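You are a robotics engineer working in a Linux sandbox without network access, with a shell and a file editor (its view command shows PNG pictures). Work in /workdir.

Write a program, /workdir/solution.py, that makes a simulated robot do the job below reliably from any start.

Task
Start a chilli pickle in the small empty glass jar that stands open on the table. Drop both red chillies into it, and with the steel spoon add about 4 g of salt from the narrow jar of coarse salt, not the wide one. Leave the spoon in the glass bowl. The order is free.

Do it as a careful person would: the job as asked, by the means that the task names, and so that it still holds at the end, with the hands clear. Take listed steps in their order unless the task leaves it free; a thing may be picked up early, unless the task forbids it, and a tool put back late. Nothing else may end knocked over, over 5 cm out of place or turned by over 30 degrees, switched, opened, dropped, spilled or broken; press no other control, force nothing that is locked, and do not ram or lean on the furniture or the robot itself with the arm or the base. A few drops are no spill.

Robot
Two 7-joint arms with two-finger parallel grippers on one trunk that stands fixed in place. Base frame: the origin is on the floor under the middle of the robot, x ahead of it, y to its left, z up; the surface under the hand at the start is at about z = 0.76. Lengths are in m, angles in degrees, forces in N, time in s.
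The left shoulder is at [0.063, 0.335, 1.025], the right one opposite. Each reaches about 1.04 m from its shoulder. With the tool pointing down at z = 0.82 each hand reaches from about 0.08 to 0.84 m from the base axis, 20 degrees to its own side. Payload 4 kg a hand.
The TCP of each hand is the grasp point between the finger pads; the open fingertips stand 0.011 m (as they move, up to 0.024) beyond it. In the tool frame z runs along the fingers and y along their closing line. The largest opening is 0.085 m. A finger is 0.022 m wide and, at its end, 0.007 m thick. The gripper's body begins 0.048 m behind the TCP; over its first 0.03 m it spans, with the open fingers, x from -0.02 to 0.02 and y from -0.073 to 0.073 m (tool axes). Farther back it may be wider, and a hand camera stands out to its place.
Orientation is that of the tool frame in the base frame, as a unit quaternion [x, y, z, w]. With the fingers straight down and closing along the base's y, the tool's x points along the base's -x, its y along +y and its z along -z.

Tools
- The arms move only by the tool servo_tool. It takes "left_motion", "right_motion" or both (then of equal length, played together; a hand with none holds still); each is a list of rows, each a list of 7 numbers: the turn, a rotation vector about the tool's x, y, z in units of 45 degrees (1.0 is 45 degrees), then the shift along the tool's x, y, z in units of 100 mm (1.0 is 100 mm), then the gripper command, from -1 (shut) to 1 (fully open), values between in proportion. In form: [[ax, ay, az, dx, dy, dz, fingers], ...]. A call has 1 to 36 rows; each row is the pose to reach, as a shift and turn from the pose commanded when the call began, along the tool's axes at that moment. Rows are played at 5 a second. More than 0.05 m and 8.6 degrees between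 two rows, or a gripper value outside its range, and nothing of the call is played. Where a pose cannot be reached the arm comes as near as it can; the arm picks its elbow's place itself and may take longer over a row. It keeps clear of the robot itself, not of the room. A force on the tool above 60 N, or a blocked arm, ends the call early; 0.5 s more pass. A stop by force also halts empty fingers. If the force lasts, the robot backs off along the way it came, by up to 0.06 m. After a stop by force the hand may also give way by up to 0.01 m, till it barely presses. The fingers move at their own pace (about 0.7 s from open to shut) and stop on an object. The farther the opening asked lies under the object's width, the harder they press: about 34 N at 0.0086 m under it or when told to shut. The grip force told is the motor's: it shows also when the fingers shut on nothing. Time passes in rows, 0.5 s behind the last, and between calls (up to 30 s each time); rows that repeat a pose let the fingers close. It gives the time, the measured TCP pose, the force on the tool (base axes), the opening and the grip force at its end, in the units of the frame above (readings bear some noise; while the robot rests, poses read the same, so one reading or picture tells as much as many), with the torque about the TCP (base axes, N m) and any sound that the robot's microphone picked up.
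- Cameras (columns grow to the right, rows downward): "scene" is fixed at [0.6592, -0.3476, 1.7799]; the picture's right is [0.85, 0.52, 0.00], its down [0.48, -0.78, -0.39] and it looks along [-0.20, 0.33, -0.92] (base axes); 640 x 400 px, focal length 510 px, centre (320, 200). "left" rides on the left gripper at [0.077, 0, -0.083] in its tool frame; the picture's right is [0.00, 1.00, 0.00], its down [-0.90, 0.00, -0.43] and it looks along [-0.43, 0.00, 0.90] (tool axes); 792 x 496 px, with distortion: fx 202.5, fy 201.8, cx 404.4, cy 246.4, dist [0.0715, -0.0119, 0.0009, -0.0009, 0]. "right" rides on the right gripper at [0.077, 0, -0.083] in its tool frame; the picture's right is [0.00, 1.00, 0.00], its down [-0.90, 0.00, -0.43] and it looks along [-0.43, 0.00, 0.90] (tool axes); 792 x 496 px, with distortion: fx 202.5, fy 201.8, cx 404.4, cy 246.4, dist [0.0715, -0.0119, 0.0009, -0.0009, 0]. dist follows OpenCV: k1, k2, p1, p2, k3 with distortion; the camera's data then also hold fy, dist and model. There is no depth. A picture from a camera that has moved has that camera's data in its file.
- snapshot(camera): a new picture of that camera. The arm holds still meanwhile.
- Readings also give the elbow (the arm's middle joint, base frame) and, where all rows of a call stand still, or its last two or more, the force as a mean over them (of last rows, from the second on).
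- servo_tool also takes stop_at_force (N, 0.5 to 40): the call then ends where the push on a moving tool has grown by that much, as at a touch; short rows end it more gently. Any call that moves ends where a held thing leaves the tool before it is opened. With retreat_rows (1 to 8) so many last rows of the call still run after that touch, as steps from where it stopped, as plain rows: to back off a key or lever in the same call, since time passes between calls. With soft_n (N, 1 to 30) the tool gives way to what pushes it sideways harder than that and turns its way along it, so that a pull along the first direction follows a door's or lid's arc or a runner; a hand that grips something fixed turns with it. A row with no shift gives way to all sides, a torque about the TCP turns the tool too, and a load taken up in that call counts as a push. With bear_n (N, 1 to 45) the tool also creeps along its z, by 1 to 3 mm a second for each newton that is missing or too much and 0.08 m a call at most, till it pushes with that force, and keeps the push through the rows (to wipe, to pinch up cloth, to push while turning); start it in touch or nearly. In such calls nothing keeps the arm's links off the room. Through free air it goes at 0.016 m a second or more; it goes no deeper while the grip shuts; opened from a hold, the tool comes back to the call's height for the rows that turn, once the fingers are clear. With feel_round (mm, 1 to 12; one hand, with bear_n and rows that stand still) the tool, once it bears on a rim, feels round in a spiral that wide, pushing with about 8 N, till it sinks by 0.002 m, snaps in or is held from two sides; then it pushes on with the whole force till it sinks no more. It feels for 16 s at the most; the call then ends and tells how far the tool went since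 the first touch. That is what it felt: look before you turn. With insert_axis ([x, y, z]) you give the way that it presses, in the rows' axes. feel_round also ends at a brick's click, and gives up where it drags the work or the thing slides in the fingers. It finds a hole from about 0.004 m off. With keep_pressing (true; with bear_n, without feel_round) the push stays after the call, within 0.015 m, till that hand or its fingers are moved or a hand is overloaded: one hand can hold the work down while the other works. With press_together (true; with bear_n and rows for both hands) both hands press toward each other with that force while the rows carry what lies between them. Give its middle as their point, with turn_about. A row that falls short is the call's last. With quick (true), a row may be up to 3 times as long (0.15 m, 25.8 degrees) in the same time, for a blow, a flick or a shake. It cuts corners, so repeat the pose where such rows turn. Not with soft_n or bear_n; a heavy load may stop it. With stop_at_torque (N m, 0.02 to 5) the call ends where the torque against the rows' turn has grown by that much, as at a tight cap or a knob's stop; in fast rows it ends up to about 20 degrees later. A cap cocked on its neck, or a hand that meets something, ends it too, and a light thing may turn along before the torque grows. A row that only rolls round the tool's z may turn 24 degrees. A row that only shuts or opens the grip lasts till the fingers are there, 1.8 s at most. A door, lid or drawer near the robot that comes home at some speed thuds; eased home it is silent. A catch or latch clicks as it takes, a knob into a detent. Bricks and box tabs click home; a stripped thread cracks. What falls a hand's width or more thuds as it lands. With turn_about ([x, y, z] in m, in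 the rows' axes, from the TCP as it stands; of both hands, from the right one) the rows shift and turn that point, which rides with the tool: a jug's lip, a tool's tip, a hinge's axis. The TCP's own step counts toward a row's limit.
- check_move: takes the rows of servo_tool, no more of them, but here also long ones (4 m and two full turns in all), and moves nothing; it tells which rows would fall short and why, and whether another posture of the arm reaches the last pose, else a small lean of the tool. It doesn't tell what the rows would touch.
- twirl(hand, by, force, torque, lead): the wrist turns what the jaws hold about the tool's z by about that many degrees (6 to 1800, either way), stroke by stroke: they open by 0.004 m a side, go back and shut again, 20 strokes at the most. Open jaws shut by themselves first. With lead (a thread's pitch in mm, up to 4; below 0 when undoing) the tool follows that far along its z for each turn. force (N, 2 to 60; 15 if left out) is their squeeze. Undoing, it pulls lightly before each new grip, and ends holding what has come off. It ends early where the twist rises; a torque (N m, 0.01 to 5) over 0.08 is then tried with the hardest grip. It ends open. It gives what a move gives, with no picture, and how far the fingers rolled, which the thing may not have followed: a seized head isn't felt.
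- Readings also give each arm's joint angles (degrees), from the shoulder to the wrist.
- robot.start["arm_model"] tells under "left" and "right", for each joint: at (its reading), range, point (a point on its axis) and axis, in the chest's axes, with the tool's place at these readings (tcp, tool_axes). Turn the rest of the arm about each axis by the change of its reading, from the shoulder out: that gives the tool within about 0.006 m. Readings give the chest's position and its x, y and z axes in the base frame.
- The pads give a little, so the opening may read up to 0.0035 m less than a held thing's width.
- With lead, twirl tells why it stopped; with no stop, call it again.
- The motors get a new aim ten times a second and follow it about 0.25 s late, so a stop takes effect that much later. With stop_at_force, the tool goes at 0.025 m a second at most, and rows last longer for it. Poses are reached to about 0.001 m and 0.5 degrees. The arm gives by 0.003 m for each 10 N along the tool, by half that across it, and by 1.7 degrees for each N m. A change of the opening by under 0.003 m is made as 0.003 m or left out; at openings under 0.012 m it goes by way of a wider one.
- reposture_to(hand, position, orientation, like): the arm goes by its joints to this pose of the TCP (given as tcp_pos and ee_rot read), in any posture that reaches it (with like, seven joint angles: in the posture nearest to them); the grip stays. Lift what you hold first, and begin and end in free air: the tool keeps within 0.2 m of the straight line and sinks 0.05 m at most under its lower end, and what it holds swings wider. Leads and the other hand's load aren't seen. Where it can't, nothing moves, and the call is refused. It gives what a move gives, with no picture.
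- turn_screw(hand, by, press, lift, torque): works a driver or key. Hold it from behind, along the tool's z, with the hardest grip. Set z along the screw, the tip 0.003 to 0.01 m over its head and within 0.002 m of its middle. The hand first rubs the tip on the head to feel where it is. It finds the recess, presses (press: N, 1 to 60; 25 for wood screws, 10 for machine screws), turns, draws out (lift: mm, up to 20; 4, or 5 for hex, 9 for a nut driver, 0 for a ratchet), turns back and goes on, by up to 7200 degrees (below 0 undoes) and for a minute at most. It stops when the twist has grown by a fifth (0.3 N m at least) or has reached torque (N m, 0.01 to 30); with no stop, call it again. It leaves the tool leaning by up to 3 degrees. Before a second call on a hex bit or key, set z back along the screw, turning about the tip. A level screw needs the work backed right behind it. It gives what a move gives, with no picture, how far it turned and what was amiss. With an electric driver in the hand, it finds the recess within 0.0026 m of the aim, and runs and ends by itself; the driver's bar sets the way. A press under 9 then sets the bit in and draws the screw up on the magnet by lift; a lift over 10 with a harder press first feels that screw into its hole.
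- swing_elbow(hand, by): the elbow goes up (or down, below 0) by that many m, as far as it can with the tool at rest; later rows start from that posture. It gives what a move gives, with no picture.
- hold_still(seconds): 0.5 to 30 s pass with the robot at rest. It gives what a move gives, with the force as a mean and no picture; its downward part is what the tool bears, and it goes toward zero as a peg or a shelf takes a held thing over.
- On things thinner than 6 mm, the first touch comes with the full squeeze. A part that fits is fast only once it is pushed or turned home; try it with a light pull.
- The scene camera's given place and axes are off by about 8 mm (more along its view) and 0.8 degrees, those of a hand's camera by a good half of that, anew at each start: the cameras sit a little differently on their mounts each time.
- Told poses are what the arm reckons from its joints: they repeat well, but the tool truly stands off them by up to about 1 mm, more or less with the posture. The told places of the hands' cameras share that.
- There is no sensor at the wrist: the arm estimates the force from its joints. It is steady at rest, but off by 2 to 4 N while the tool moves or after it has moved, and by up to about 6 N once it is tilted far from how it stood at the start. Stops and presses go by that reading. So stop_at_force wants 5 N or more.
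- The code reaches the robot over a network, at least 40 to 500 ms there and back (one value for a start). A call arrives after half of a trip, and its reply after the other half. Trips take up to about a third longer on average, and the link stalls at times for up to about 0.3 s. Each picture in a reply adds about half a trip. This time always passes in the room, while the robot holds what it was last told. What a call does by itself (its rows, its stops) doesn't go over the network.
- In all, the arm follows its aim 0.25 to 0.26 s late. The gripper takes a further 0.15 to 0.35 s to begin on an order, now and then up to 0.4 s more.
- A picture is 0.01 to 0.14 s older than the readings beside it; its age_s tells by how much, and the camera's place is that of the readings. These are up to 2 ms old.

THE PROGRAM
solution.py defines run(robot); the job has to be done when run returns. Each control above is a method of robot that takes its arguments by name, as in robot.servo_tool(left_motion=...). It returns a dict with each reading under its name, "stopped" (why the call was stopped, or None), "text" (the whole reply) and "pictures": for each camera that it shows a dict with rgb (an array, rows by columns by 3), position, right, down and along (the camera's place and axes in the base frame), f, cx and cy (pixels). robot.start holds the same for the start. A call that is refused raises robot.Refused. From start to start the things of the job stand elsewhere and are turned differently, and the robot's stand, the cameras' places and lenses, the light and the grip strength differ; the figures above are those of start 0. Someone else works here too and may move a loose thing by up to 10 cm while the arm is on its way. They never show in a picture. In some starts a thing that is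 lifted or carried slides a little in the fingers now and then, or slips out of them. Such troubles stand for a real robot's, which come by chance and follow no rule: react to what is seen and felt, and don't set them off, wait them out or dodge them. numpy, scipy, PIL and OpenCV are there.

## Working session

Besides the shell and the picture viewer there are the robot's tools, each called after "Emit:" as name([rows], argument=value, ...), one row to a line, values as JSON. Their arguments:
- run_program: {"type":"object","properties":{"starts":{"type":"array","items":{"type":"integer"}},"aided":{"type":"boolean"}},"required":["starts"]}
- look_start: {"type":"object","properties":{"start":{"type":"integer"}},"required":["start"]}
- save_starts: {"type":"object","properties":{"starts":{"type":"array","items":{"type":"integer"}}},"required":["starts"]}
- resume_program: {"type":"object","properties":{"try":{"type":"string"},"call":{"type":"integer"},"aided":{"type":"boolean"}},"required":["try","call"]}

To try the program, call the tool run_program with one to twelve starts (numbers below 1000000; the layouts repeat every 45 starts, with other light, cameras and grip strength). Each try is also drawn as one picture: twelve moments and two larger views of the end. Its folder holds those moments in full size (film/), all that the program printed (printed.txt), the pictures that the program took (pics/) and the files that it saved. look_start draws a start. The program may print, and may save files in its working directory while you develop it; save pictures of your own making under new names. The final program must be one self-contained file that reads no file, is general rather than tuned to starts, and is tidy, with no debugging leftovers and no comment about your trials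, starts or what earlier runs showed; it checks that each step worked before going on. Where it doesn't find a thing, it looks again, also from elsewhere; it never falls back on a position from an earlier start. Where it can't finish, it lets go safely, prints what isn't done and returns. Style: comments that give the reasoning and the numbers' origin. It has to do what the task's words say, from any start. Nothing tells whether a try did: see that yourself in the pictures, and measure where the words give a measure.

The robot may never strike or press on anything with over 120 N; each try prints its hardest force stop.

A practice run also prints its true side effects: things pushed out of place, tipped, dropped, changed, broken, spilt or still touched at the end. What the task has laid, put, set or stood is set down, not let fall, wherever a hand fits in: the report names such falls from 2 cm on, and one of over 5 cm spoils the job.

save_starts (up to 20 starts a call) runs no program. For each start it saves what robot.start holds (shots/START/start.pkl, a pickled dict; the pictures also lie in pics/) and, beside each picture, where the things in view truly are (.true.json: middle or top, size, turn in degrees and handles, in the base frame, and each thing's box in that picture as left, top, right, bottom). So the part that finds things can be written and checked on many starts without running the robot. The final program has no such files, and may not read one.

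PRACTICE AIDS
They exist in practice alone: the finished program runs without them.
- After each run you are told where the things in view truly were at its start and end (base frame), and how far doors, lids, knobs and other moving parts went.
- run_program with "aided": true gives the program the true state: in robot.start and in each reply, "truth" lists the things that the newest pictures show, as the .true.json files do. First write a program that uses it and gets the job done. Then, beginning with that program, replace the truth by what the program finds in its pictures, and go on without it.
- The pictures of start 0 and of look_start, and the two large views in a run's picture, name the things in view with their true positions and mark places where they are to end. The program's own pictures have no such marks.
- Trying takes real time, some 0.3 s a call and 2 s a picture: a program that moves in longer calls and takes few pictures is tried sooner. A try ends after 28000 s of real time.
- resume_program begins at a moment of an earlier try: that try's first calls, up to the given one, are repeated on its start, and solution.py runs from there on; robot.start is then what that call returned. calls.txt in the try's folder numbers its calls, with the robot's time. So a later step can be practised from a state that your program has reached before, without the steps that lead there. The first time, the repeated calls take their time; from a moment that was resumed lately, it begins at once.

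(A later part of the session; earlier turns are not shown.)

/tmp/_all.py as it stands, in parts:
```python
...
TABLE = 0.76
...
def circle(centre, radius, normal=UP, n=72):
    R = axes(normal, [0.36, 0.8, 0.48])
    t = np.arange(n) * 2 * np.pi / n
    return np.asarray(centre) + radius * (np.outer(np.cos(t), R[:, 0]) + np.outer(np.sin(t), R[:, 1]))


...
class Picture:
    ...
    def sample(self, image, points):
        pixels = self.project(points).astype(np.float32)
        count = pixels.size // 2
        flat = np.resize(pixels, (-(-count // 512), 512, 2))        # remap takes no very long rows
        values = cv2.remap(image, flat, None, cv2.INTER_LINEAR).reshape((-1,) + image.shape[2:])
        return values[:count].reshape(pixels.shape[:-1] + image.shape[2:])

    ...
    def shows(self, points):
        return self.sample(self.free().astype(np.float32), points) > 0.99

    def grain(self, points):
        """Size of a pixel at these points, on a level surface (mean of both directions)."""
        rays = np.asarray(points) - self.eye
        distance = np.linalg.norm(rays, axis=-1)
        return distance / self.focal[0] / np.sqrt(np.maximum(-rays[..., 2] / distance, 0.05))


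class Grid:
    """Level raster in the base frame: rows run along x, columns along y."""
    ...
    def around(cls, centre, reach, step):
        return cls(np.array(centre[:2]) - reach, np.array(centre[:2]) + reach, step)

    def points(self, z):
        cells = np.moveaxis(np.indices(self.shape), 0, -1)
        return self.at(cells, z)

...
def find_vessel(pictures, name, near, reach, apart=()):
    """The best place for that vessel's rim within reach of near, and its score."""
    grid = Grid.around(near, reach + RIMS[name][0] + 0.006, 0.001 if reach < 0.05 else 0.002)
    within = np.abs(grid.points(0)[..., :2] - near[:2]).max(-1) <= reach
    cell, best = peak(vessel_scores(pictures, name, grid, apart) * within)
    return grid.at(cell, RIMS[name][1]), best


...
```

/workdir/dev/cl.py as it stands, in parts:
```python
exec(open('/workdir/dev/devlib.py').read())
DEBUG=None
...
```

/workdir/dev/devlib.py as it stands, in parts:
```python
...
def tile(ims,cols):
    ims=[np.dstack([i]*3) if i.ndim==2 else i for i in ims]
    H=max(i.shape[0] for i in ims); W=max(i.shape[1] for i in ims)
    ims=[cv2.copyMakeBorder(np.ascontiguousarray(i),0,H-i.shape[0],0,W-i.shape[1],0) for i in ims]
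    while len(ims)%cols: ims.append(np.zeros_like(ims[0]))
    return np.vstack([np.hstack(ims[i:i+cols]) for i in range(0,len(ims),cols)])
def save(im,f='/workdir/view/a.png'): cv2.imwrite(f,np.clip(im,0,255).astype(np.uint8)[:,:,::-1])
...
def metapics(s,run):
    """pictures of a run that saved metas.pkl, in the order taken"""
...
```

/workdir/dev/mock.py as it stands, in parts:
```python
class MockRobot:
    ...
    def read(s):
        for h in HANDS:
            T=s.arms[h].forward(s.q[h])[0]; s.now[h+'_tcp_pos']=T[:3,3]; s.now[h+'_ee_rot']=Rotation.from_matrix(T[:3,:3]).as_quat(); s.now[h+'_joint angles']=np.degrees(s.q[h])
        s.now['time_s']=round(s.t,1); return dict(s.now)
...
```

```bash
cd /workdir && sed -n 260,500p src/70_salt.py
```

```text
    def put_salt_jar_back(self):
        """To the place and the turn that it had. It is lowered till the table takes it: the last 8 mm
        by feel, or the last 90 where it may hang lower in the hand than it did."""
        def over(height):
            return self.holding("left", shifted(self.home, self.slide + height * UP))

        if self.station:
            self.move_jar(UPRIGHT)
            self.station = None
            self.go_best("left", [(0, [over(0.15)])], steady=True)
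        sure = self.see_held_jar()
        self.go("left", over(0.09), step=0.025)
        if sure:
            self.go("left", over(0.025), step=0.025)
            self.see_held_jar()
            self.go("left", over(0.006), step=0.008)
        self.move("left", over(-0.002), step=0.002 if sure else 0.004, stop_at_force=8)
        DEBUG('   set down', sure, self.now['stopped'], (self.tool('left') @ self.in_hand['left'])[:3, 3] - self.home[:3, 3], self.now['left_contact_force'])
        if np.linalg.norm(self.slide) > 0.005:
            grazing = shifted(self.tool("left"), 0.0015 * UP)
            self.move("left", grazing, shifted(grazing, -self.slide), shifted(self.tool("left"), -self.slide), step=0.012)
        place = carry(self.tool("left"), self.in_hand["left"][:3, 3])
        self.release("left", 0.085)
        self.trails["salt jar"] = [np.array([*self.home[:2, 3], place[2]])]
        self.note("salt jar", place)
        here = self.aim["left"]
        self.go("left", back(here, 0.055), shifted(back(here, 0.095), 0.065 * UP), step=0.02)
        self.still_there("salt jar", "left")

    # -- scooping

    def station_at(self, x, y, more):
        """Poses of the jar at a place for scooping: upright, tilted but drawn back, and in two steps
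        pushed over the spoon. It tilts toward the right hand."""
        middle = np.array([x, y, 1.01])
        forward = azimuth_of(middle - self.arms["left"].shoulder) + more
        upright = pose(middle + 0.06 * UP, axes(UP, heading(forward)))
        tilted = swung(upright, middle, heading(forward), JAR_TILT)
        tilted = swung(tilted, middle, tilted[:3, 2], -JAR_ROLL)
        away = 0.13 * heading(forward + 90)
        return shifted(upright, away), shifted(tilted, away), back(tilted, 0.027), tilted

    def in_jar(self, jar, *keys):
        return [self.holding("right", spoon_in_jar(jar, *key)) for key in keys]

    def scoop_keys(self, jar, depth):
        """The tip slides along the low wall, 4 mm over the glass, and rises out of the heap."""
        return self.in_jar(jar, (0.045, 0.016, 15), (0.058, 0.0295, 15), (depth, 0.0295, 15),
                           (depth - 0.002, 0.012, 0), (0.068, -0.004, -10), SHOW)

    def shed_keys(self, jar, roll):
        return self.in_jar(jar, (0.068, 0, -5), (0.068, 0, -5, -roll), (0.068, 0, -5), SHOW)

    def work_keys(self, jar):
        return self.in_jar(jar, SHOW) + self.scoop_keys(jar, 0.08) + self.shed_keys(jar, 60)

    def go_to_station(self):
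        """The place where both arms move most freely, and that leaves the pickle jar clear."""
        stations = [self.station_at(*at) for at in itertools.product((0.54, 0.62, 0.70), (0.08, 0.16, 0.24), (-15, 0, 15))]
        target = self.places["empty jar"]
        costs = np.array([50.0 * max(0, 0.2 - np.linalg.norm((jars[1][:3, 3] - target)[:2])) for jars in stations])
        for hand, options in (("left", [[self.holding("left", jar) for jar in jars] for jars in stations]),
                              ("right", [self.work_keys(jars[-1]) for jars in stations])):
            paths = [route([self.aim[hand]] + keys, 0.04, 12) for keys in options]
            postures = self.arms[hand].follow(np.tile(self.joints(hand), (len(paths), 1)), paths)
            costs += self.costs(hand, *postures, self.opening(hand), HANDS)
        DEBUG('   stations', np.sort(costs)[:6].round(1), stations[np.argmin(costs)][-1][:3, 3].round(2), round(azimuth_of(stations[np.argmin(costs)][0][:3, 0])))
        if costs.min() >= 100:
            raise GiveUp("the two hands have no place to work together")
        self.station = stations[np.argmin(costs)]
        self.go("left", *[self.holding("left", jar) for jar in self.station[:2]], swing=6)

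    def bring_spoon(self):
        """The spoon waits where the jar's mouth will come. The jar stops just short of it, where the left
        camera sees the spoon's point. Returns whether the spoon still lies well in the hand."""
        keys = self.work_keys(self.station[-1])
        if not self.can("right", keys):
            self.go_best("right", [(0, [REST["right"] @ BY_THE_FACES] + keys)])
        self.go("right", keys[0])
        self.raise_elbow("right")
        self.move_jar(JUST_SHORT)
        if not self.see_held_spoon(self.picture("left")):
            return False
        self.go("right", *self.in_jar(self.station[-1], SHOW))
        self.move_jar(OVER_SPOON)
        return True

    def weigh_by_eye(self, heaped):
        picture = self.picture("left")
        self.see_held_spoon(picture)
        grams = salt_on_spoon(picture, self.tool("right") @ self.in_hand["right"], heaped)
        DEBUG('   LOAD', heaped, round(grams, 2), self.now['time_s'])
        return grams

    def fill_spoon(self, least, most):
        """Scoops deeper while there is too little, and tips some back while there is too much. A spoon
        rolled by 42 degrees keeps about 3 g, at 54 next to nothing."""
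        jar, aim = self.station[-1], (least + most) / 2 if most < 2 else 0.85 * most
        load, roll = self.weigh_by_eye(False), 0
        for remaining in range(10)[::-1]:
            if load < least and remaining > 1:
                depth = float(np.clip(self.heap + (aim - load / 2) / GRAMS_PER_DEPTH, 0.061, 0.081))
                keys = self.scoop_keys(jar, depth)
                way = route([self.aim["right"]] + keys[:2], 0.012, 6) + route(keys[1:5], 0.006, 5) + line(*keys[4:], 0.012)
                if not self.play("right", way):
                    self.feel("right", False)
                    self.go("right", *keys[3:], step=0.006, swing=5)
                before, load, roll = load, self.weigh_by_eye(True), 0
                self.heap = depth - (load - before / 2) / GRAMS_PER_DEPTH + 0.001 * (load < before + 0.1)
                DEBUG('   scooped', round(depth, 4), 'heap', round(self.heap, 4))
            elif load > most:
                roll = max(roll + 3, np.interp(aim, (0.4, 1.5, 3.0, 4.0), (51, 47, 42, 38))) if remaining else 70
                self.go("right", *self.shed_keys(jar, roll), step=0.017, swing=7.5)
                load = self.weigh_by_eye(False)
                DEBUG('   shed', roll)
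            else:
                break
        self.on_spoon = load

    # -- into the pickle jar

    def dump_options(self, rim):
        """The spoon first tips its point up, so that the salt rolls back to its middle. Then it goes down into
        the jar as it tips forward, its point 7 mm from the far wall and its handle 4 mm over the near rim: the
        grains slide off 30 to 60 mm deep. From the rim's height they would hit the floor hard enough to jolt
        the jar along. Rows: the tip's place ahead of, left of and over the mouth's middle; dip; roll."""
        found = []
        toward = azimuth_of(rim - self.arms["right"].shoulder)
        for more, steep, lifted in itertools.product(range(-15, 76, 15), (52, 44, 36), (-16, -6, 5)):
            half, full = (0.003 - 0.0605 * np.tan(np.radians(dip)) for dip in (15 + steep / 2, steep))
            rows = ((0.06, 0.03, 0.125 - 0.003 * lifted, lifted, 0), (0.06, 0.03, 0.11, 5, 0), (0.022, 0, 0.013, 7, 0),
                    (0.024, 0, -0.005, 15, 0), (0.025, 0, -0.018, 23, 0), (0.029, 0, -0.032, 30, 0),
                    (0.030, 0, half, 15 + steep / 2, 0), (0.030, 0, full, steep, 0),
                    (0.025, 0, full + 0.015, steep, -35), (0.023, 0, full + 0.018, steep, -70), (0.018, 0, 0.03, steep, -70))
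            level = axes(UP, heading(toward + more))
            keys = [spoon_at(rim + level @ place, toward + more, dip, roll) for *place, dip, roll in rows]
            found.append((abs(more - 40) / 25 + (52 - steep) / 3 + (lifted + 16) / 3, [self.holding("right", key) for key in keys]))
        return found

    def empty_spoon(self):
        index, _ = self.come_to("right", "empty jar", self.dump_options, closer=1, skip=("empty jar",),
                                steady=True, step=0.025, swing=5)
        _, _, over, *inside, out = self.dump_options(self.places["empty jar"])[index][1]
        self.trails.setdefault("empty jar", [self.places["empty jar"]])
        self.go("right", *line(self.aim["right"], over, 0.02), *route([over] + inside, 0.022, 8.2), *line(inside[-1], out, 0.02), swing=8.3)
        load, self.on_spoon = self.on_spoon, 0.0
        self.salt, self.spooned = self.salt + load, self.spooned + load
        self.count_salt()
        DEBUG('   SALT load %.2f spooned %.2f total %.2f' % (load, self.spooned, self.salt), self.now['time_s'])

    def top_views(self, rim):
        """Poses from which the right camera sees the jar's whole floor through its mouth, past the fingers."""
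        toward = azimuth_of(rim - self.arms["right"].shoulder)
        mount = inverse(self.pictures[1].tool) @ self.pictures[1].place()
        found = []
        for more, (dip, roll), side, z in itertools.product(range(-30, 61, 15), ((33, 62), (42, 70)), (-1, 1), (1.0, 1.04, 1.09)):
            R = axes(heading(toward + more, dip), UP) @ turn([0, 0, 1], side * roll)
            eye = np.array([*rim[:2], z]) - 0.012 * heading(toward + more)
            found.append((abs(more - 20) / 30 + (z - 1) * 60, [pose(eye - R @ mount[:3, 3], R)]))
        return found

    def look_into_jar(self, views):
        """A picture of the pickle jar's floor and the jar's place, or () where the camera cannot be brought
        over it. From more than 22 mm off its axis the neck hides part of the floor."""
        for _ in range(3):
            try:
                self.go_best("right", views(self.places["empty jar"]), steady=True)
            except GiveUp:
                break
            TAG('count')
            picture = self.view("right")
            place, score = find_vessel([picture], "empty jar", self.places["empty jar"], 0.04)
            DEBUG('   top view', place.round(4), round(score, 2), TRUTH('empty jar'))
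            if score < 0.35:
                self.find_again("empty jar", "right")
                continue
            self.note("empty jar", place)
            if np.linalg.norm((picture.eye - place)[:2]) < 0.022:
                return picture, place
        return ()

    def count_salt(self):
        """Corrects the estimate by a count in the jar, seen just as its bare floor was. The count is twice as
        exact as the guess on the spoon, but less so where the jar has shifted to other cloth. It is never let
        stray far from that guess, so that one which misses grains cannot go on asking for more."""
        if not self.bare:
            return
        bare, stood = self.bare
        seen = self.look_into_jar(lambda rim: [(0, [shifted(bare.tool, rim - stood)])])
        if seen:
            counted, trust = salt_in_jar(seen[0], bare, seen[1]), np.interp(np.linalg.norm(seen[1] - stood), (0.005, 0.05), (0.85, 0))
            DEBUG('   counted %.2f trust %.2f' % (counted, trust))
            self.salt = float(np.clip(self.salt + trust * (counted - self.salt), 0.7 * self.spooned, 1.5 * self.spooned))

    def add_salt(self):
        """Salt can't be taken out again, and the amount on the spoon is known less well than that in the
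        jar. So the first spoonful is a little short, and smaller ones make up for what is counted."""
        self.place("empty jar"), self.place("salt jar")
        for _ in range(40):
            self.part_hands()
            missing = SALT_WANTED - self.salt
            if missing < 0.4:
                return
            if not self.held["right"]:
                self.return_salt_jar()
                self.take_spoon()
                if not self.show_spoon():
                    self.lay_spoon_down()
            elif self.on_spoon:
                self.empty_spoon()
            elif not self.held["left"]:
                self.rest("right")
                self.take_salt_jar()
            elif not self.jar_sits_well():
                self.return_salt_jar()
            elif not self.station:
                self.go_to_station()
            elif self.bare is None:
                self.bare = self.look_into_jar(self.top_views)
            elif self.bring_spoon():
                self.fill_spoon(0.65 * missing if missing > 2.5 else max(missing - 0.35, 0.15), 0.9 * missing + 0.25)
            else:
                self.return_salt_jar()
                self.lay_spoon_down()
        raise GiveUp("only about %.1f g are in the jar" % self.salt)

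    def return_salt_jar(self):
        if self.held["left"] == "salt jar":
            self.part_hands()
            self.rest("right")
            self.put_salt_jar_back()
            self.rise("left")

    def return_spoon(self):
        if self.held["right"] == "spoon":
            self.lay_spoon_down()
        if self.spoon is None:
            self.look_for_spoon()
```

```bash
cd /workdir && cat src/80_chillies.py src/90_run.py dev/debug.py exp/none.py dev/build.sh
```

```text
# ---------------------------------------------------------------- the chillies

POD_BALLS = [(x, 0, 0, 0.008) for x in (-0.05, -0.035, -0.02, 0.02, 0.035, 0.05)]     # the stalk may be at either end
FINGERTIP = 0.024           # beyond the TCP, with the fingers nearly shut


def pinch(pod, side, pitch, lean):
    """The fingertips either side of a lying pod, their lowest corner 0.5 mm over the table. The tool
    stands upright with its x along the pod, or is pitched along it and leant across it to reach further."""
    R = axes(-UP, side * pod[:3, 0]) @ turn([0, 1, 0], pitch) @ turn([1, 0, 0], lean)
    height = TABLE + 0.0005 - FINGERTIP * R[2, 2] + 0.011 * abs(R[2, 0]) + 0.012 * abs(R[2, 1])
    across = -0.008 * min(1, pitch / 20)
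    along = (pod[2, 3] - height - across * R[2, 0]) / R[2, 2]
    return pose(pod[:3, 3] - R @ [across, 0, along], R)


def pinch_keys(grip):
    """From 0.11 m back the whole pod shows beyond the fingers."""
    return [back(grip, 0.11), back(grip, 0.022), grip, shifted(back(grip, 0.06), 0.07 * UP)]


class Job(Salter):
    def __init__(self, robot):
        super().__init__(robot)
        self.pods = []              # last known poses of the red chillies on the table
        self.pods_in = 0
        self.red = 0.0              # area of red that has shown in the jar

    def look_around(self):
        self.survey()
        self.pods = find_chillies(self.pictures, Grid.around(*WORKTOP, 0.002))[:2]
        if "glass bowl" in self.places:
            self.see_spoon(self.pictures)

    def chillies_outside(self, pictures, grid):
        """A pod that is in the jar shows through the glass, so the jar is blanked out."""
        x, y, _ = self.place("empty jar")
        for picture in pictures:
            picture.cover = picture.cover + [(x, y, z, 0.046) for z in (0.78, 0.81, 0.84)]
        return find_chillies(pictures, grid)

    def search_chillies(self):
        for hand in HANDS:
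            self.rise(hand)
        pictures = []
        for views in (NEAR_VIEWS, VIEWS, MORE_VIEWS):
            pictures += self.look_from(views)
            self.pods = self.chillies_outside(pictures, Grid.around(*WORKTOP, 0.002))[:2 - self.pods_in]
            if self.pods:
                return
        raise GiveUp("no further red chilli is to be seen")

    def drop_options(self, hand, rim, in_hand):
        """The hand lies nearly level, so that the pod hangs into the mouth. Its lower end, up to 58 mm from
        the fingers, leans back toward the hand and stays 9 mm inside the glass; the fingers keep 7 mm over it.
        Right over the jar the hand hides it, so it comes by a place beside it."""
        pitch = abs(dip_of(UP * in_hand[2, 0] + heading(0) * abs(in_hand[0, 0])))
        toward, side = azimuth_of(rim - self.arms[hand].shoulder), 1 if hand == "left" else -1
        found = []
        for more, dip in itertools.product(range(-75, 76, 15), (-5, 5, 15, 25, 33)):
            if 5 <= dip + pitch <= 46:
                ahead = max(0, 0.058 * np.sin(np.radians(dip + pitch)) - 0.022)
                height = max(0.006, 0.019 + in_hand[0, 3] - (0.0315 + ahead) * np.tan(np.radians(dip)))
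                R = axes(heading(toward + more, dip), UP)
                drop = pose(rim + ahead * heading(toward + more) + height * UP - R @ in_hand[:3, 3], R)
                over = shifted(drop, 0.062 * UP)
                beside = shifted(over, 0.012 * UP - 0.05 * heading(toward + more) + side * 0.065 * heading(toward + more + 90))
                found.append((abs(more) / 30 + abs(dip + pitch - 25) / 5, [beside, over, drop, shifted(back(drop, 0.04), 0.08 * UP)]))
        return found

    def drop_cost(self, hand, in_hand):
        drops = self.rank(hand, self.drop_options(hand, self.place("empty jar"), in_hand), 0.01, HANDS + ("empty jar",))
        return drops[0][0] if drops else 1000

    def plan_pinch(self, pod):
        """The best hand for that pod and its ways of pinching it as (penalty, way), or None."""
        self.room.open_up(pod[:3, 3], 0.14)
        plans = []
        for hand in (h for h in HANDS if not self.held[h]):
            ways = list(itertools.product((1, -1), (0, 15, 28, 40), (0, -15, 15)))
            options = [(way[1] / 2 + abs(way[2]), pinch_keys(pinch(pod, *way))) for way in ways]
            ranked = self.rank(hand, options, 0.036, HANDS)
            if ranked:
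                best, far = ways[ranked[0][1]], np.linalg.norm(pod[:3, 3] - self.arms[hand].shoulder)
                plans.append((ranked[0][0] + 20 * far + self.drop_cost(hand, inverse(pinch(pod, *best)) @ pod), hand,
                              [(penalty, way) for (penalty, _), way in zip(options, ways) if way[1] <= best[1]]))
        DEBUG('   pinch plans', [(round(p[0], 1), p[1]) for p in plans])
        return min(plans, key=lambda plan: plan[0])[1:] if plans else None

    def pick_chilli(self, hand, ways):
        """Takes the first of the known pods. Where that turns out to lie elsewhere, it only notes where."""
        pod = self.pods.pop(0)
        self.rise(hand)
        self.rest(OTHER[hand])
        index = self.go_best(hand, [(penalty, pinch_keys(pinch(pod, *way))) for penalty, way in ways], opening=0.036)
        TAG('pod')
        seen = self.chillies_outside([self.view(hand)], Grid.around(pod[:3, 3], 0.17, 0.001))
        seen = [p for p in seen if all(gap(p, known)[0] > 0.025 for known in self.pods)]
        DEBUG('   pod', pod[:3, 3].round(4), [p[:3, 3].round(4) for p in seen], ways[index], TRUTH('chilli'))
        if not seen:
            return
        seen = min(seen, key=lambda p: gap(p, pod)[0])
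        if seen[:3, 0] @ pod[:3, 0] < 0:
            seen = seen @ pose(rotation=turn(UP, 180))
        if gap(seen, pod)[0] > 0.02 or gap(seen, pod)[1] > 20:
            return self.pods.insert(0, seen)
        _, near, grip, up = pinch_keys(pinch(seen, *ways[index][1]))
        self.go(hand, near, step=0.025)
        self.move(hand, grip, step=0.005, stop_at_force=12)
        try:
            self.grasp(hand, "chilli", (0.003, 0.015), inverse(grip) @ seen, POD_BALLS)
            self.go(hand, up, step=0.02)
        except Slipped:
            self.pods.insert(0, seen)       # it lies about where it was; the next look tells where
            raise

    def drop_chilli(self, hand):
        def options(rim):
            return self.drop_options(hand, rim, self.in_hand[hand])

        self.rise(hand)
        index, _ = self.come_to(hand, "empty jar", options, closer=2, skip=("empty jar",))
        *_, drop, away = options(self.places["empty jar"])[index][1]
        self.go(hand, drop)
        self.release(hand, 0.028)
        self.go(hand, away, step=0.02)
        self.fingers(hand, 0.085)
        self.pods_in += self.chilli_went_in(hand)

    def chilli_went_in(self, hand):
        """More red shows in the jar (a pod adds 200 square mm or more), and no pod lies beside it.
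        One pod can hide the other, so the hand looks from up to three places."""
        start = self.aim[hand]
        for aside in (0, 0.05, -0.05):
            spot = start @ pose((0, aside, 0))
            if aside and self.can(hand, [spot]):
                self.go(hand, spot)
            TAG('dropped')
            picture = self.still_there("empty jar", hand)
            if not picture:
                self.find_again("empty jar", hand)
                picture = self.view(hand)
            red = red_in_jar(picture, self.places["empty jar"])
            beside = [pod for pod in self.chillies_outside([picture], Grid.around(self.places["empty jar"], 0.17, 0.001))
                      if all(gap(pod, known)[0] > 0.025 for known in self.pods)]
            DEBUG('   dropped', len(beside), round(red * 1e6), TRUTH('chilli'))
            self.pods += beside[:1]
            if beside or red > self.red + 0.00012:
                break
        self.red = max(self.red, red)
        return not beside and self.red > 0.00012

    def lay_down(self, hand):
        """On free cloth in the middle: a pod, so that the other hand can take it, and anything else
        that could not be put where it belongs."""
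        name = self.held[hand]
        self.rise(hand)
        points = self.room.grid.points(TABLE)
        free = self.room.cloth.copy()
        for x, y, radius, _ in [*self.room.glass.values(), *[(*pod[:2, 3], 0.05, 0) for pod in self.pods]]:
            free &= np.hypot(points[..., 0] - x, points[..., 1] - y) > radius
        room = np.minimum(ndimage.distance_transform_edt(free) * self.room.grid.step, 0.1)
        spot = self.room.grid.at(peak(room - 0.1 * np.hypot(points[..., 0] - 0.5, points[..., 1]))[0], TABLE)
        rests = [spoon_at(spot + 0.08 * heading(azimuth) + 0.006 * UP, azimuth, 17) if name == "spoon" else
                 pose(spot + (POD_RADIUS + 0.001 if name == "chilli" else JAR_HEIGHT) * UP, axes(UP, heading(azimuth)))
                 for azimuth in range(0, 360, 20)]
        options = [(0, [shifted(grip, 0.13 * UP), shifted(grip, 0.02 * UP), grip, shifted(back(grip, 0.07), 0.05 * UP)])
                   for rest in rests for grip in [self.holding(hand, rest)]]
        index = self.go_best(hand, options, steady=name == "salt jar")
        _, near, down, away = options[index][1]
        self.go(hand, near, step=0.025)
        self.move(hand, down, step=0.005, stop_at_force=10)
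        self.release(hand, min(self.width[hand] + 0.022, 0.085))
        if name == "chilli":
            self.pods.insert(0, rests[index])
        self.go(hand, away, step=0.025)

    def add_chillies(self):
        out_of_reach = 0
        for _ in range(20):
            hand = next((h for h in HANDS if self.held[h] == "chilli"), None)
            if self.pods_in == 2:
                return
            if hand and self.drop_cost(hand, self.in_hand[hand]) < 1000:
                self.drop_chilli(hand)
            elif hand:
                self.lay_down(hand)
            elif not self.pods:
                self.search_chillies()
            elif plan := self.plan_pinch(self.pods[0]):
                self.pick_chilli(*plan)
            elif (out_of_reach := out_of_reach + 1) < len(self.pods) + 1:
                self.pods.append(self.pods.pop(0))
            else:
                raise GiveUp("%d out of reach" % len(self.pods))
        raise GiveUp("only %d got into the jar" % self.pods_in)

    # -- at the end

    def rim_options(self, hand, name, rim):
        """The fingers astride the jar's wall, their lowest corner 14 mm under the rim, and as much of
        them under it before that point of the wall as behind it."""
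        toward, found = azimuth_of(rim - self.arms[hand].shoulder), []
        for more, dip, side in itertools.product(range(-60, 61, 20), (45, 33), (1, -1)):
            R = axes(heading(toward + more, dip), UP)
            corner = (rim + side * RIMS[name][0] * heading(toward + more + 90) - 0.014 * UP
                      + 0.014 / np.tan(np.radians(2 * dip)) * heading(toward + more))
            grip = pose(corner - R @ [-0.011, 0, FINGERTIP], R)
            found.append((abs(more) / 30 + (45 - dip) / 4, [shifted(back(grip, 0.03), 0.07 * UP), shifted(grip, 0.025 * UP), grip]))
        return found

    def bring_back(self, hand, name):
        """Loose grains that keep jostling can walk a jar over the cloth. That shows as many small steps, whereas
        a jar that someone has set elsewhere made one, and is left there. A jar that has walked for over
        20 mm is taken by its rim and set where it stood."""
        def options(rim):
            return self.rim_options(hand, name, rim)

        trail = self.trails[name]
        self.rise(hand)
        self.look_at(hand, name)
        steps = np.linalg.norm(np.diff(trail, axis=0)[:, :2], axis=1)
        DEBUG('   trail', name, (steps * 1000).round(), np.linalg.norm(trail[-1] - trail[0]).round(4), TRUTH(name))
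        if np.sum(steps > 0.003) < 2 or np.linalg.norm(trail[-1] - trail[0]) < 0.02:
            return
        index, _ = self.come_to(hand, name, options, opening=0.056, skip=(name,))
        rim = self.places[name]
        _, over, grip = options(rim)[index][1]
        self.go(hand, over, step=0.025)
        if not self.move(hand, grip, step=0.005, stop_at_force=8):
            raise GiveUp("the fingers came down on the rim of the %s" % name)
        self.grasp(hand, name, (0.0012, 0.012), inverse(grip) @ pose(rim), [])
        try:
            self.go(hand, shifted(grip, 0.005 * UP), shifted(grip, (trail[0] - rim) * [1, 1, 0] + 0.005 * UP), step=0.012)
        finally:
            self.move(hand, shifted(self.aim[hand], (grip[2, 3] - self.aim[hand][2, 3]) * UP), step=0.0025, stop_at_force=8)
            self.release(hand, 0.056)
            self.note(name, carry(self.tool(hand), self.in_hand[hand][:3, 3]))
        self.go(hand, shifted(back(self.aim[hand], 0.03), 0.09 * UP), step=0.025)
        if not self.still_there(name, hand) or np.linalg.norm(self.places[name] - trail[0]) > 0.03:
            raise GiveUp("the %s does not stay where it is set" % name)

    def mind_the_jars(self):
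        free = [hand for hand in HANDS if not self.held[hand]]
        for name in ("salt jar", "empty jar"):
            if name in self.trails and name in self.room.glass and free:
                self.bring_back(min(free, key=lambda hand: np.linalg.norm(self.arms[hand].shoulder - self.places[name])), name)

    def let_go(self):
        """Whatever has gone wrong, nothing stays in the hands and they end clear of the things."""
        self.part_hands()
        if self.held["left"] and self.station:
            self.move_jar(UPRIGHT)
            self.station = None
        for hand in HANDS:
            if self.held[hand]:
                self.lay_down(hand)
            self.rise(hand)


def run(robot):
    """The salt goes in first, while the jar's floor is bare and the grains on it can be counted."""
    job = Job(robot)
    steps = (("look over the table", job.look_around), ("add the salt", job.add_salt),
             ("put the salt jar back", job.return_salt_jar), ("leave the spoon in the glass bowl", job.return_spoon),
             ("drop both red chillies in", job.add_chillies), ("leave the jars where they stood", job.mind_the_jars),
             ("clear the hands", job.let_go))
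    for text, step in steps:
        try:
            job.insist(step)
        except GiveUp as reason:
            print("Not done: %s (%s)." % (text, reason))
        DEBUG('STEP', text, job.now['time_s'])
    print("In the jar: about %.1f g of salt and %d red chillies." % (job.salt, job.pods_in))

import pickle as _pickle
_last = {}
def DEBUG(*a):
    np.set_printoptions(suppress=True, linewidth=200)
    with open('log.txt', 'a') as f: print(*a, file=f)
def TRUTH(name):
    return [t['centre'] for t in _last.get('truth') or [] if t['name'] == name]
def _picture(self, camera, reply=None, _plain=Hands.picture):
    import sys
    reply = reply or self.robot.snapshot(camera=camera)
    p = _plain(self, camera, reply); _last['truth'] = reply.get('truth'); n = _last['n'] = _last.get('n', -1) + 1
    chain = []; f = sys._getframe(1)
    while f and len(chain) < 4: chain.append(f.f_code.co_name); f = f.f_back
    meta = dict(name=camera, told=p.told, mount=p.mount.copy(), opening=p.opening, tools={h: self.tool(h) for h in HANDS}, in_hand=dict(getattr(self, 'in_hand', {})),
                load=dict(self.load), places=dict(getattr(self, 'places', {})), truth=_last['truth'], chain=chain, tag=_last.pop('tag', ''), time=self.now['time_s'])
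    _last.setdefault('metas', []).append(meta)
    with open('metas.pkl', 'wb') as f: _pickle.dump(_last['metas'], f)
    DEBUG('      pic', n, camera, self.now['time_s'], meta['tag'], chain[:3])
    return p
Hands.picture = _picture
def TAG(t): _last['tag'] = t
class _Logged:
    def __init__(s, robot, hands): s.r, s.h, s.start, s.Refused = robot, hands, robot.start, robot.Refused
    def __getattr__(s, name):
        def call(**k):
            import sys
            r = getattr(s.r, name)(**k)
            if name != 'snapshot':
                hs = [h for h in HANDS if h + '_motion' in k or k.get('hand') == h] or HANDS
                chain = []; f = sys._getframe(1)
                while f and len(chain) < 6: chain.append(f.f_code.co_name); f = f.f_back
                with open('moves.txt', 'a') as f:
                    print(r['time_s'], name, [c for c in chain if c not in ('play', 'move', 'go')][:3], *[(h, len(k.get(h + '_motion', [])), r[h + '_tcp_pos'], np.round(r[h + '_joint angles']).astype(int).tolist(), r[h + '_gripper_width'], r[h + '_contact_force']) for h in hs],
                          r['stopped'], [l for l in r['text'].split('\n') if not l.startswith(('left_', 'right_', 'time_s', 'chest', 'truth'))], file=f)
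            return r
        return call
def _init(self, robot, _plain=Hands.__init__): _plain(self, _Logged(robot, self))
Hands.__init__ = _init
#!/bin/bash
# build.sh [exp file] : solution.py = src/*.py + debug + experiment
cd /workdir; cat src/*.py dev/debug.py $1 > solution.py; python3 -m py_compile solution.py && wc -l solution.py
```

```bash
cd /workdir && cat dev/devlib.py && cat > /tmp/bare.py <<'EOF'
exec(open('/workdir/dev/devlib.py').read())
ims=[]
for a in sys.argv[1:]:
    r,s=a.split(':'); s=int(s)
    P=[p for p in metapics(s,r) if p.tag=='count'][:1]
    if not P: print('none',a); continue
    p=P[0]
    c=find_vessel([p],'empty jar',p.m['places']['empty jar'],0.04)[0]
    g=Grid.around(c,0.06,0.0003); pts=g.points(TABLE)
    im=p.sample(p.rgb,pts).astype(np.float32); im=np.clip(im*200/np.percentile(im,98),0,255).astype(np.uint8).copy()
    cv2.circle(im,(200,200),int(0.04/0.0003),(0,255,0),1)
    cv2.putText(im,'%s t%.1f'%(a,p.m['time']),(5,20),0,0.6,(255,255,0),2); ims.append(im)
save(tile(ims,4))
EOF
python3 /tmp/bare.py 021:18 021:29 021:4 021:6 021:47 020:23 021:21 021:28 021:0 020:24 020:26 020:27
```

```text
import glob,json,os,sys,time,pickle
def loadsrc(upto='99'):
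    src=''.join(open(f).read() for f in sorted(glob.glob('/workdir/src/*.py')) if os.path.basename(f)[:2]<=upto)
    open('/tmp/_all.py','w').write(src)
    return compile(src,'/tmp/_all.py','exec')
exec(loadsrc()); np.set_printoptions(suppress=True,linewidth=200); DEBUG=print
def new_mounts(): return {n:np.zeros(6) for n in('left','right','scene')}
def loadpic(f,mounts,opening=0.085):
    d=json.load(open(f[:-4]+'.json')); d['rgb']=cv2.imread(f)[:,:,::-1].copy(); n=f[:-4].split('_')[-1]
    p=Picture(d,mounts[n],n,None,opening); p.tool=p.told@inverse(CAM); p.file=f; return p
def draw(im,p,pts,col=(0,255,0),sc=1,off=(0,0)):
    for u,v in (p.project(pts)-off+0.5)*sc-0.5:
        if abs(u)<1e4 and abs(v)<1e4: cv2.circle(im,(int(round(u)),int(round(v))),1,col,-1)
def zoom(p,box,sc): 
    x0,y0,x1,y1=box; return cv2.resize(p.rgb[y0:y1,x0:x1],None,fx=sc,fy=sc,interpolation=cv2.INTER_CUBIC)
def tile(ims,cols):
    ims=[np.dstack([i]*3) if i.ndim==2 else i for i in ims]
    H=max(i.shape[0] for i in ims); W=max(i.shape[1] for i in ims)
    ims=[cv2.copyMakeBorder(np.ascontiguousarray(i),0,H-i.shape[0],0,W-i.shape[1],0) for i in ims]
    while len(ims)%cols: ims.append(np.zeros_like(ims[0]))
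    return np.vstack([np.hstack(ims[i:i+cols]) for i in range(0,len(ims),cols)])
def save(im,f='/workdir/view/a.png'): cv2.imwrite(f,np.clip(im,0,255).astype(np.uint8)[:,:,::-1])
def truth(s):
    th={}
    for c in ['scene','left','right']:
        for t in json.load(open(f'/workdir/shots/{s}/pics/000_{c}.true.json'))['things']:
            th.setdefault((t['name'],tuple(t['centre'])),t)
    return list(th.values())
def tfind(s,name): return [t for t in truth(s) if t['name']==name]
def survey(s,run='009'):
    f=f'/workdir/dev/cache_{run}_{s}.pkl'; m=new_mounts()
    pics=[loadpic(x,m) for x in sorted(glob.glob(f'/workdir/runs/{run}_start{s}/pics/*.png')) if 'scene' not in x][:6]
    if os.path.exists(f):
        for k,v in pickle.load(open(f,'rb')).items(): m[k][:]=v
    else:
        t=time.time(); n=calibrate(pics,m); print('cal',s,n,round(time.time()-t,1)); pickle.dump(m,open(f,'wb'))
    return pics
CAM=pose((0.077,0,-0.083),Rotation.from_matrix(np.column_stack([[0,1,0],[-.9026,0,-.4305],[-.4305,0,.9026]])).as_matrix())
def runpics(s,run):
    P=survey(s,run); m={p.name:p.mount for p in P}; out={}
    for f in sorted(glob.glob(f'/workdir/runs/{run}_start{s}/pics/*.png')):
        if 'scene' in f: continue
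        p=loadpic(f,m); p.tool=p.told@inverse(CAM); out[os.path.basename(f)[:3] if '000' not in os.path.basename(f) else p.name]=p
    return out
def metapics(s,run):
    """pictures of a run that saved metas.pkl, in the order taken"""
    d=f'/workdir/runs/{run}_start{s}'; M=pickle.load(open(d+'/metas.pkl','rb'))
    files=[f for f in sorted(glob.glob(d+'/pics/*.png')) if 'scene' not in f]; out=[]
    for k,m in enumerate(M):
        cand=[f for f in files if f.endswith(m['name']+'.png')]
        f=min(cand,key=lambda f:np.linalg.norm(np.array(json.load(open(f[:-4]+'.json'))['position'])-m['told'][:3,3])>1e-6); files.remove(f)
        p=loadpic(f,{m['name']:(m['mount'] if k>5 else [x for x in M if x['name']==m['name']][-1]['mount']).copy()},m['opening']); p.tool=m['tools'][m['name']]; p.m=m; p.tag=m['tag']; p.k=k; p.s=s; out.append(p)
    return out
none 021:18
```

View /workdir/view/a.png

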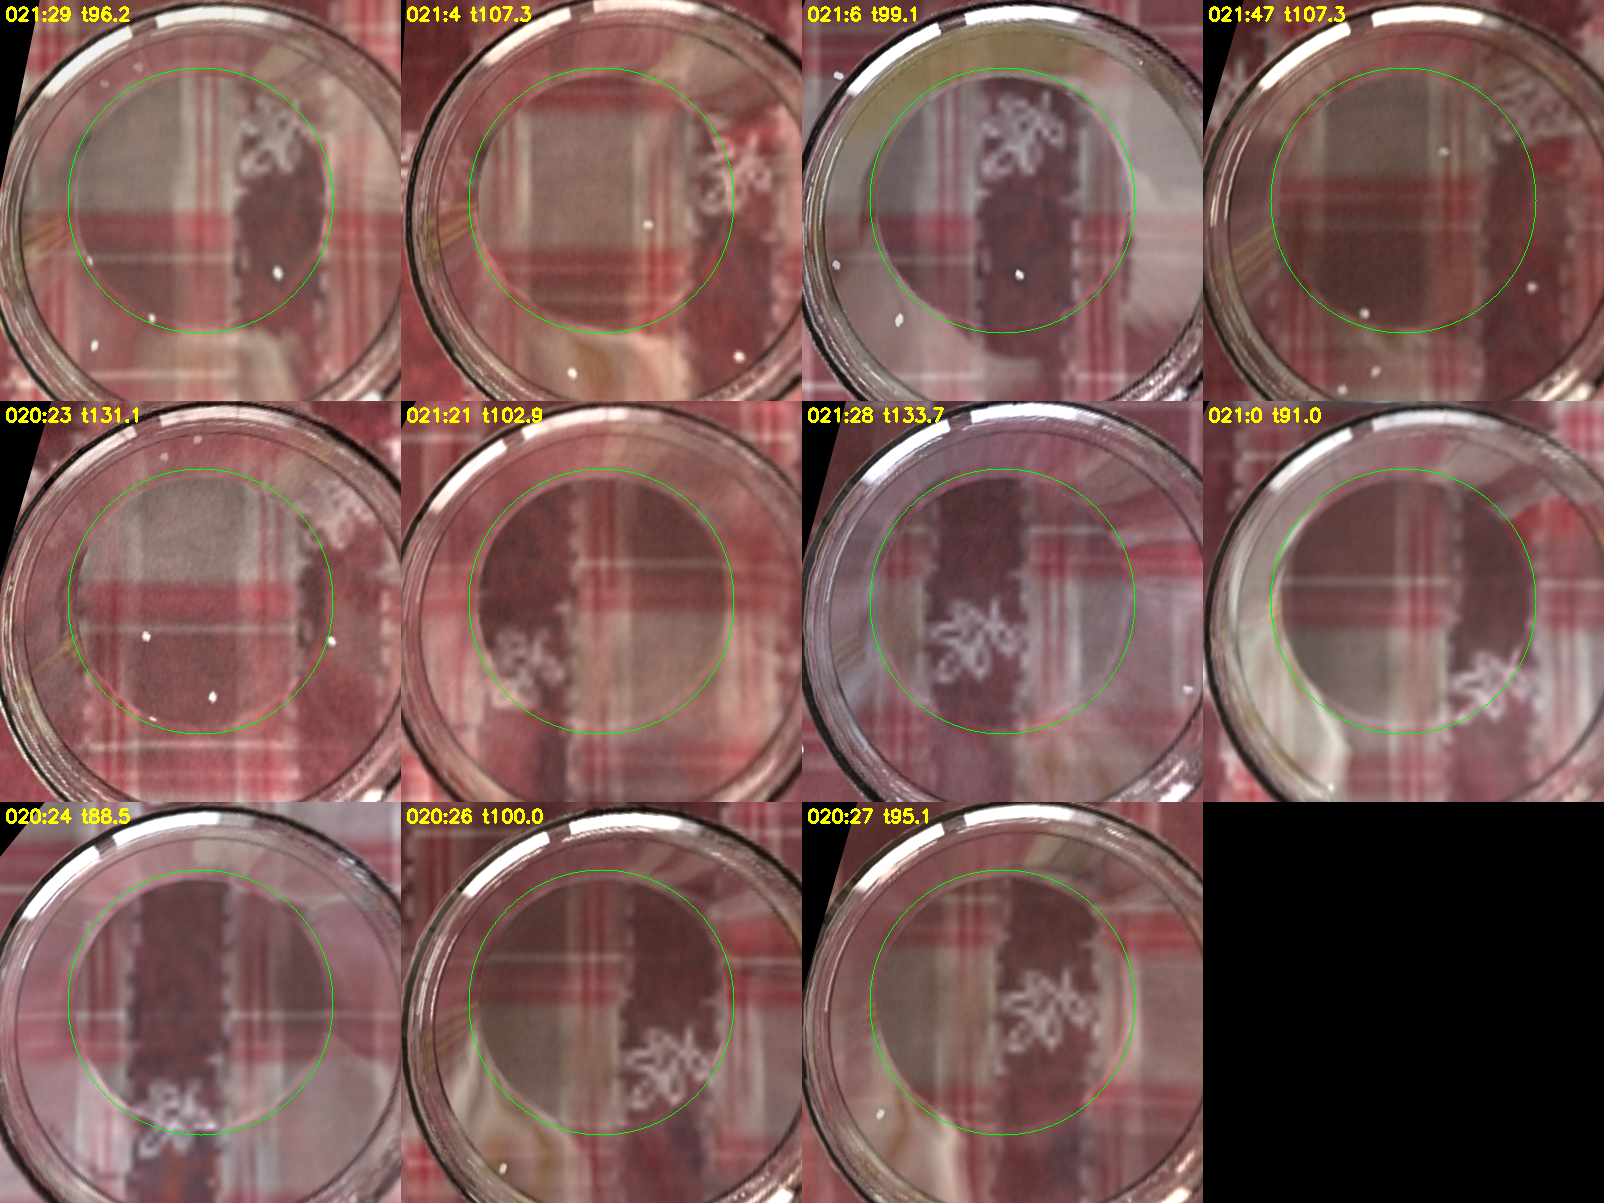

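```bash
cd /workdir; cp /tmp/bare.py dev/bare.py; ls runs/021_start4 runs/014_start2; cat > /tmp/sv.py <<'EOF'
exec(open('/workdir/dev/devlib.py').read())
ims=[]
for a in sys.argv[1:]:
    r,s=a.split(':'); s=int(s)
    P=metapics(s,r)
    c=P[6].m['places']['empty jar']
    g=Grid.around(c,0.16,0.0006); pts=g.points(TABLE)
    for p in (P[4],P[5],P[-1]):
        im=p.sample(p.rgb,pts).astype(np.float32); im=np.clip(im*220/np.percentile(im,98),0,255).astype(np.uint8).copy()
        cv2.circle(im,(267,267),int(0.04/0.0006),(0,255,0),1)
        cv2.putText(im,'%s t%.1f %s'%(a,p.m['time'],c.round(3)),(5,20),0,0.6,(255,255,0),2); ims.append(im)
save(tile(ims,3))
EOF
python3 /tmp/sv.py 021:29 021:4 021:6
```

```text
runs/014_start2:
calls.txt
film
film.png
log.txt
metas.pkl
pics
printed.txt
solution.py

runs/021_start4:
calls.txt
film
film.png
log.txt
metas.pkl
moves.txt
pics
printed.txt
solution.py
```

View /workdir/view/a.png

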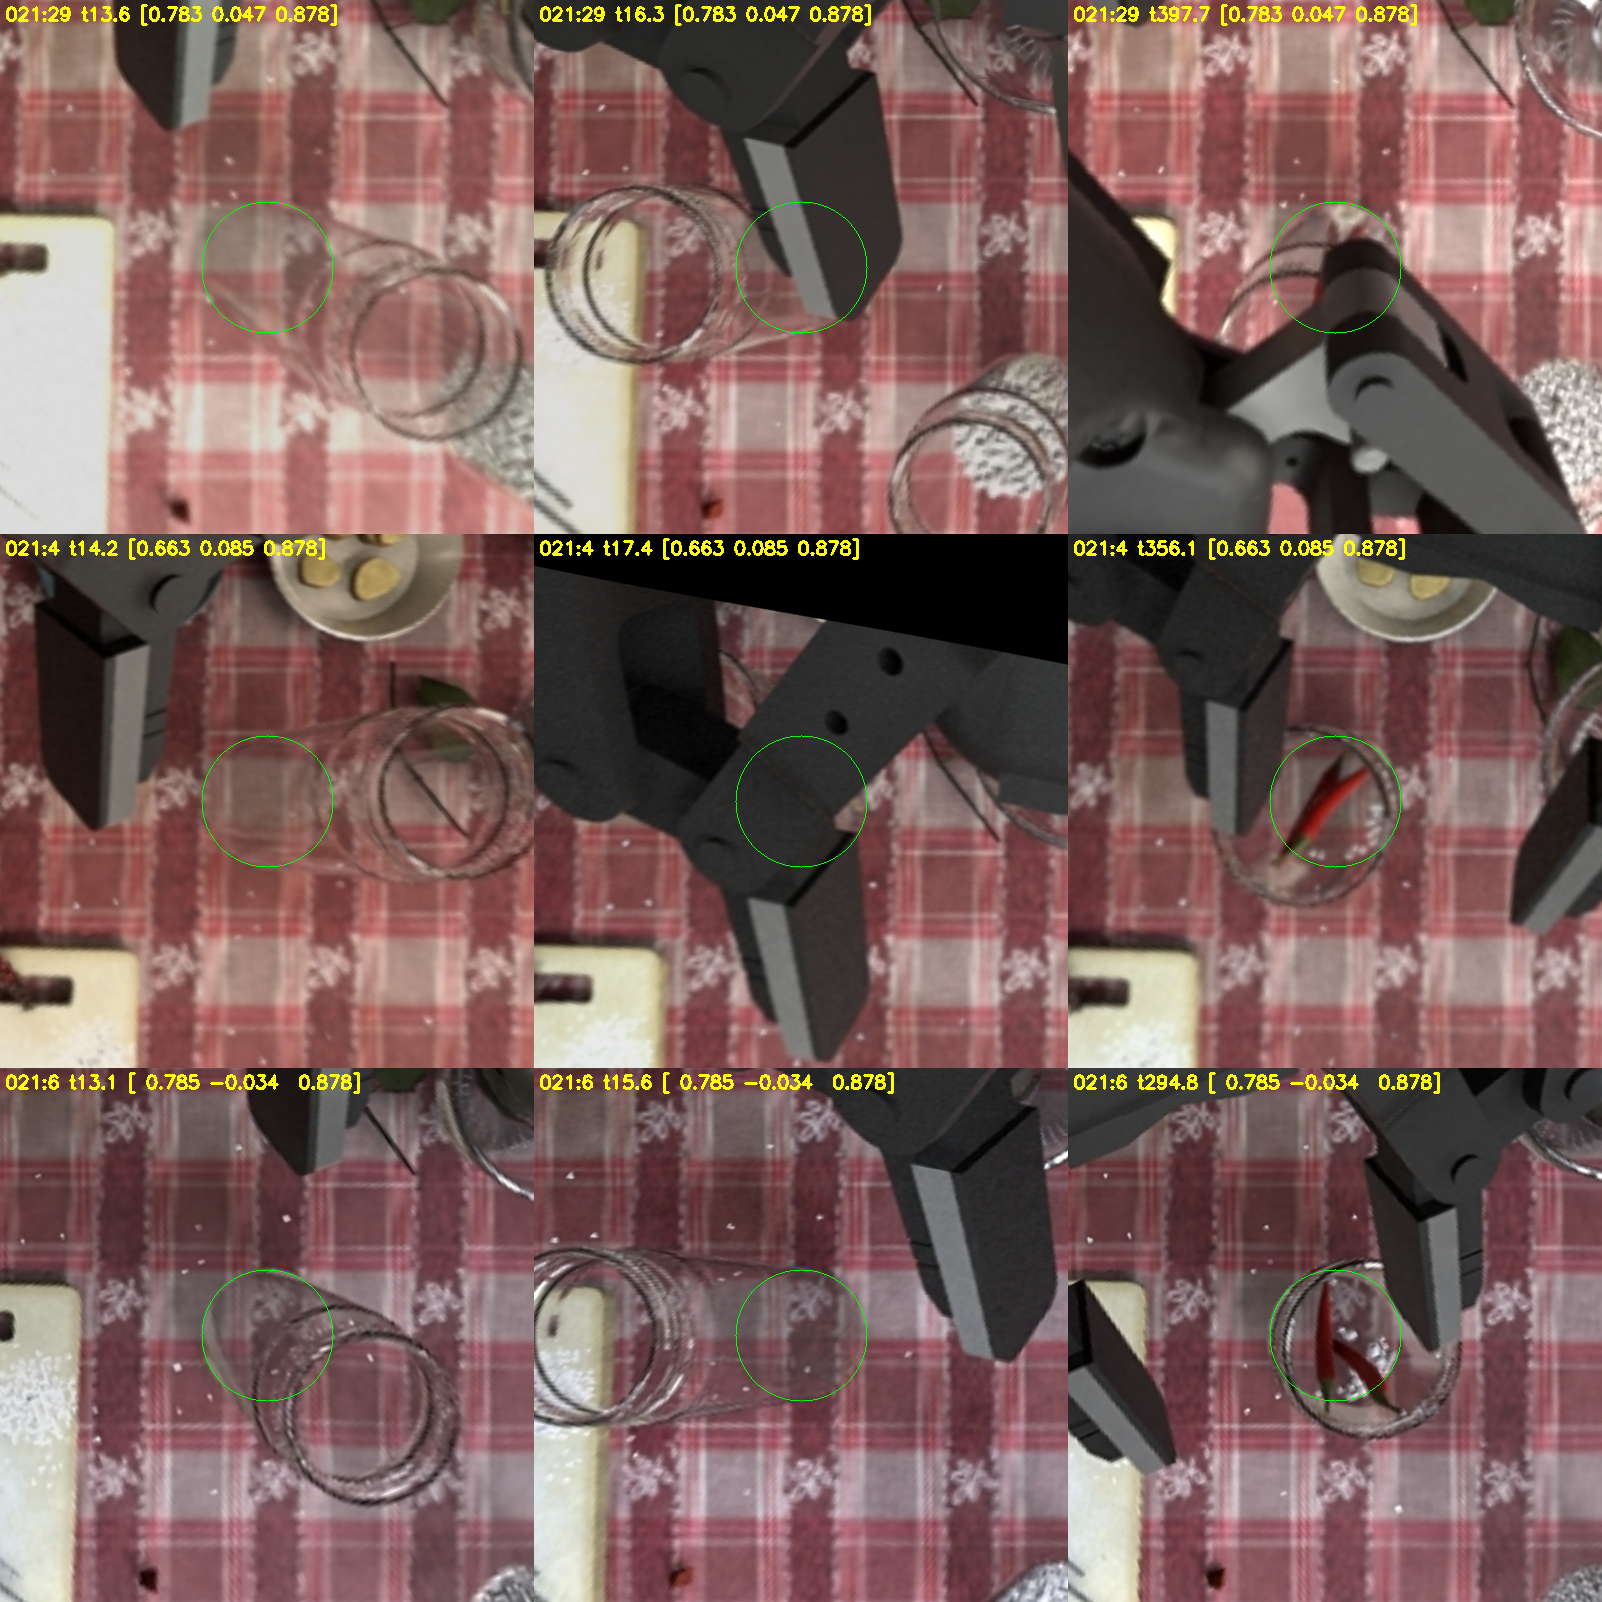

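```bash
cd /workdir && cat > /tmp/sv2.py <<'EOF'
exec(open('/workdir/dev/devlib.py').read())
ims=[]
for a in sys.argv[1:]:
    r,s=a.split(':'); s=int(s)
    P=metapics(s,r)
    c=P[6].m['places']['empty jar']
    g=Grid.around(c,0.06,0.0004); pts=g.points(TABLE)
    first=[p.k for p in P if p.tag=='count'][0]
    cand=[p for p in P[:first+1] if p.shows(pts).mean()>0.6]
    cand=sorted(cand,key=lambda p:p.grain(pts).mean())[:5]
    cand=sorted(cand,key=lambda p:p.k)
    for p in cand+[cand[-1]]*(5-len(cand)):
        im=p.sample(p.rgb,pts).astype(np.float32); im=np.clip(im*220/np.percentile(im,98),0,255).astype(np.uint8).copy()
        cv2.circle(im,(150,150),int(0.04/0.0004),(0,255,0),1)
        cv2.putText(im,'%s k%d t%.1f %.1fmm'%(a,p.k,p.m['time'],1000*p.grain(pts).mean()),(5,20),0,0.5,(255,255,0),1); ims.append(im)
save(tile(ims,5))
EOF
python3 /tmp/sv2.py 021:29 021:4 021:6 021:47 020:23
```

```text
(no output)
```

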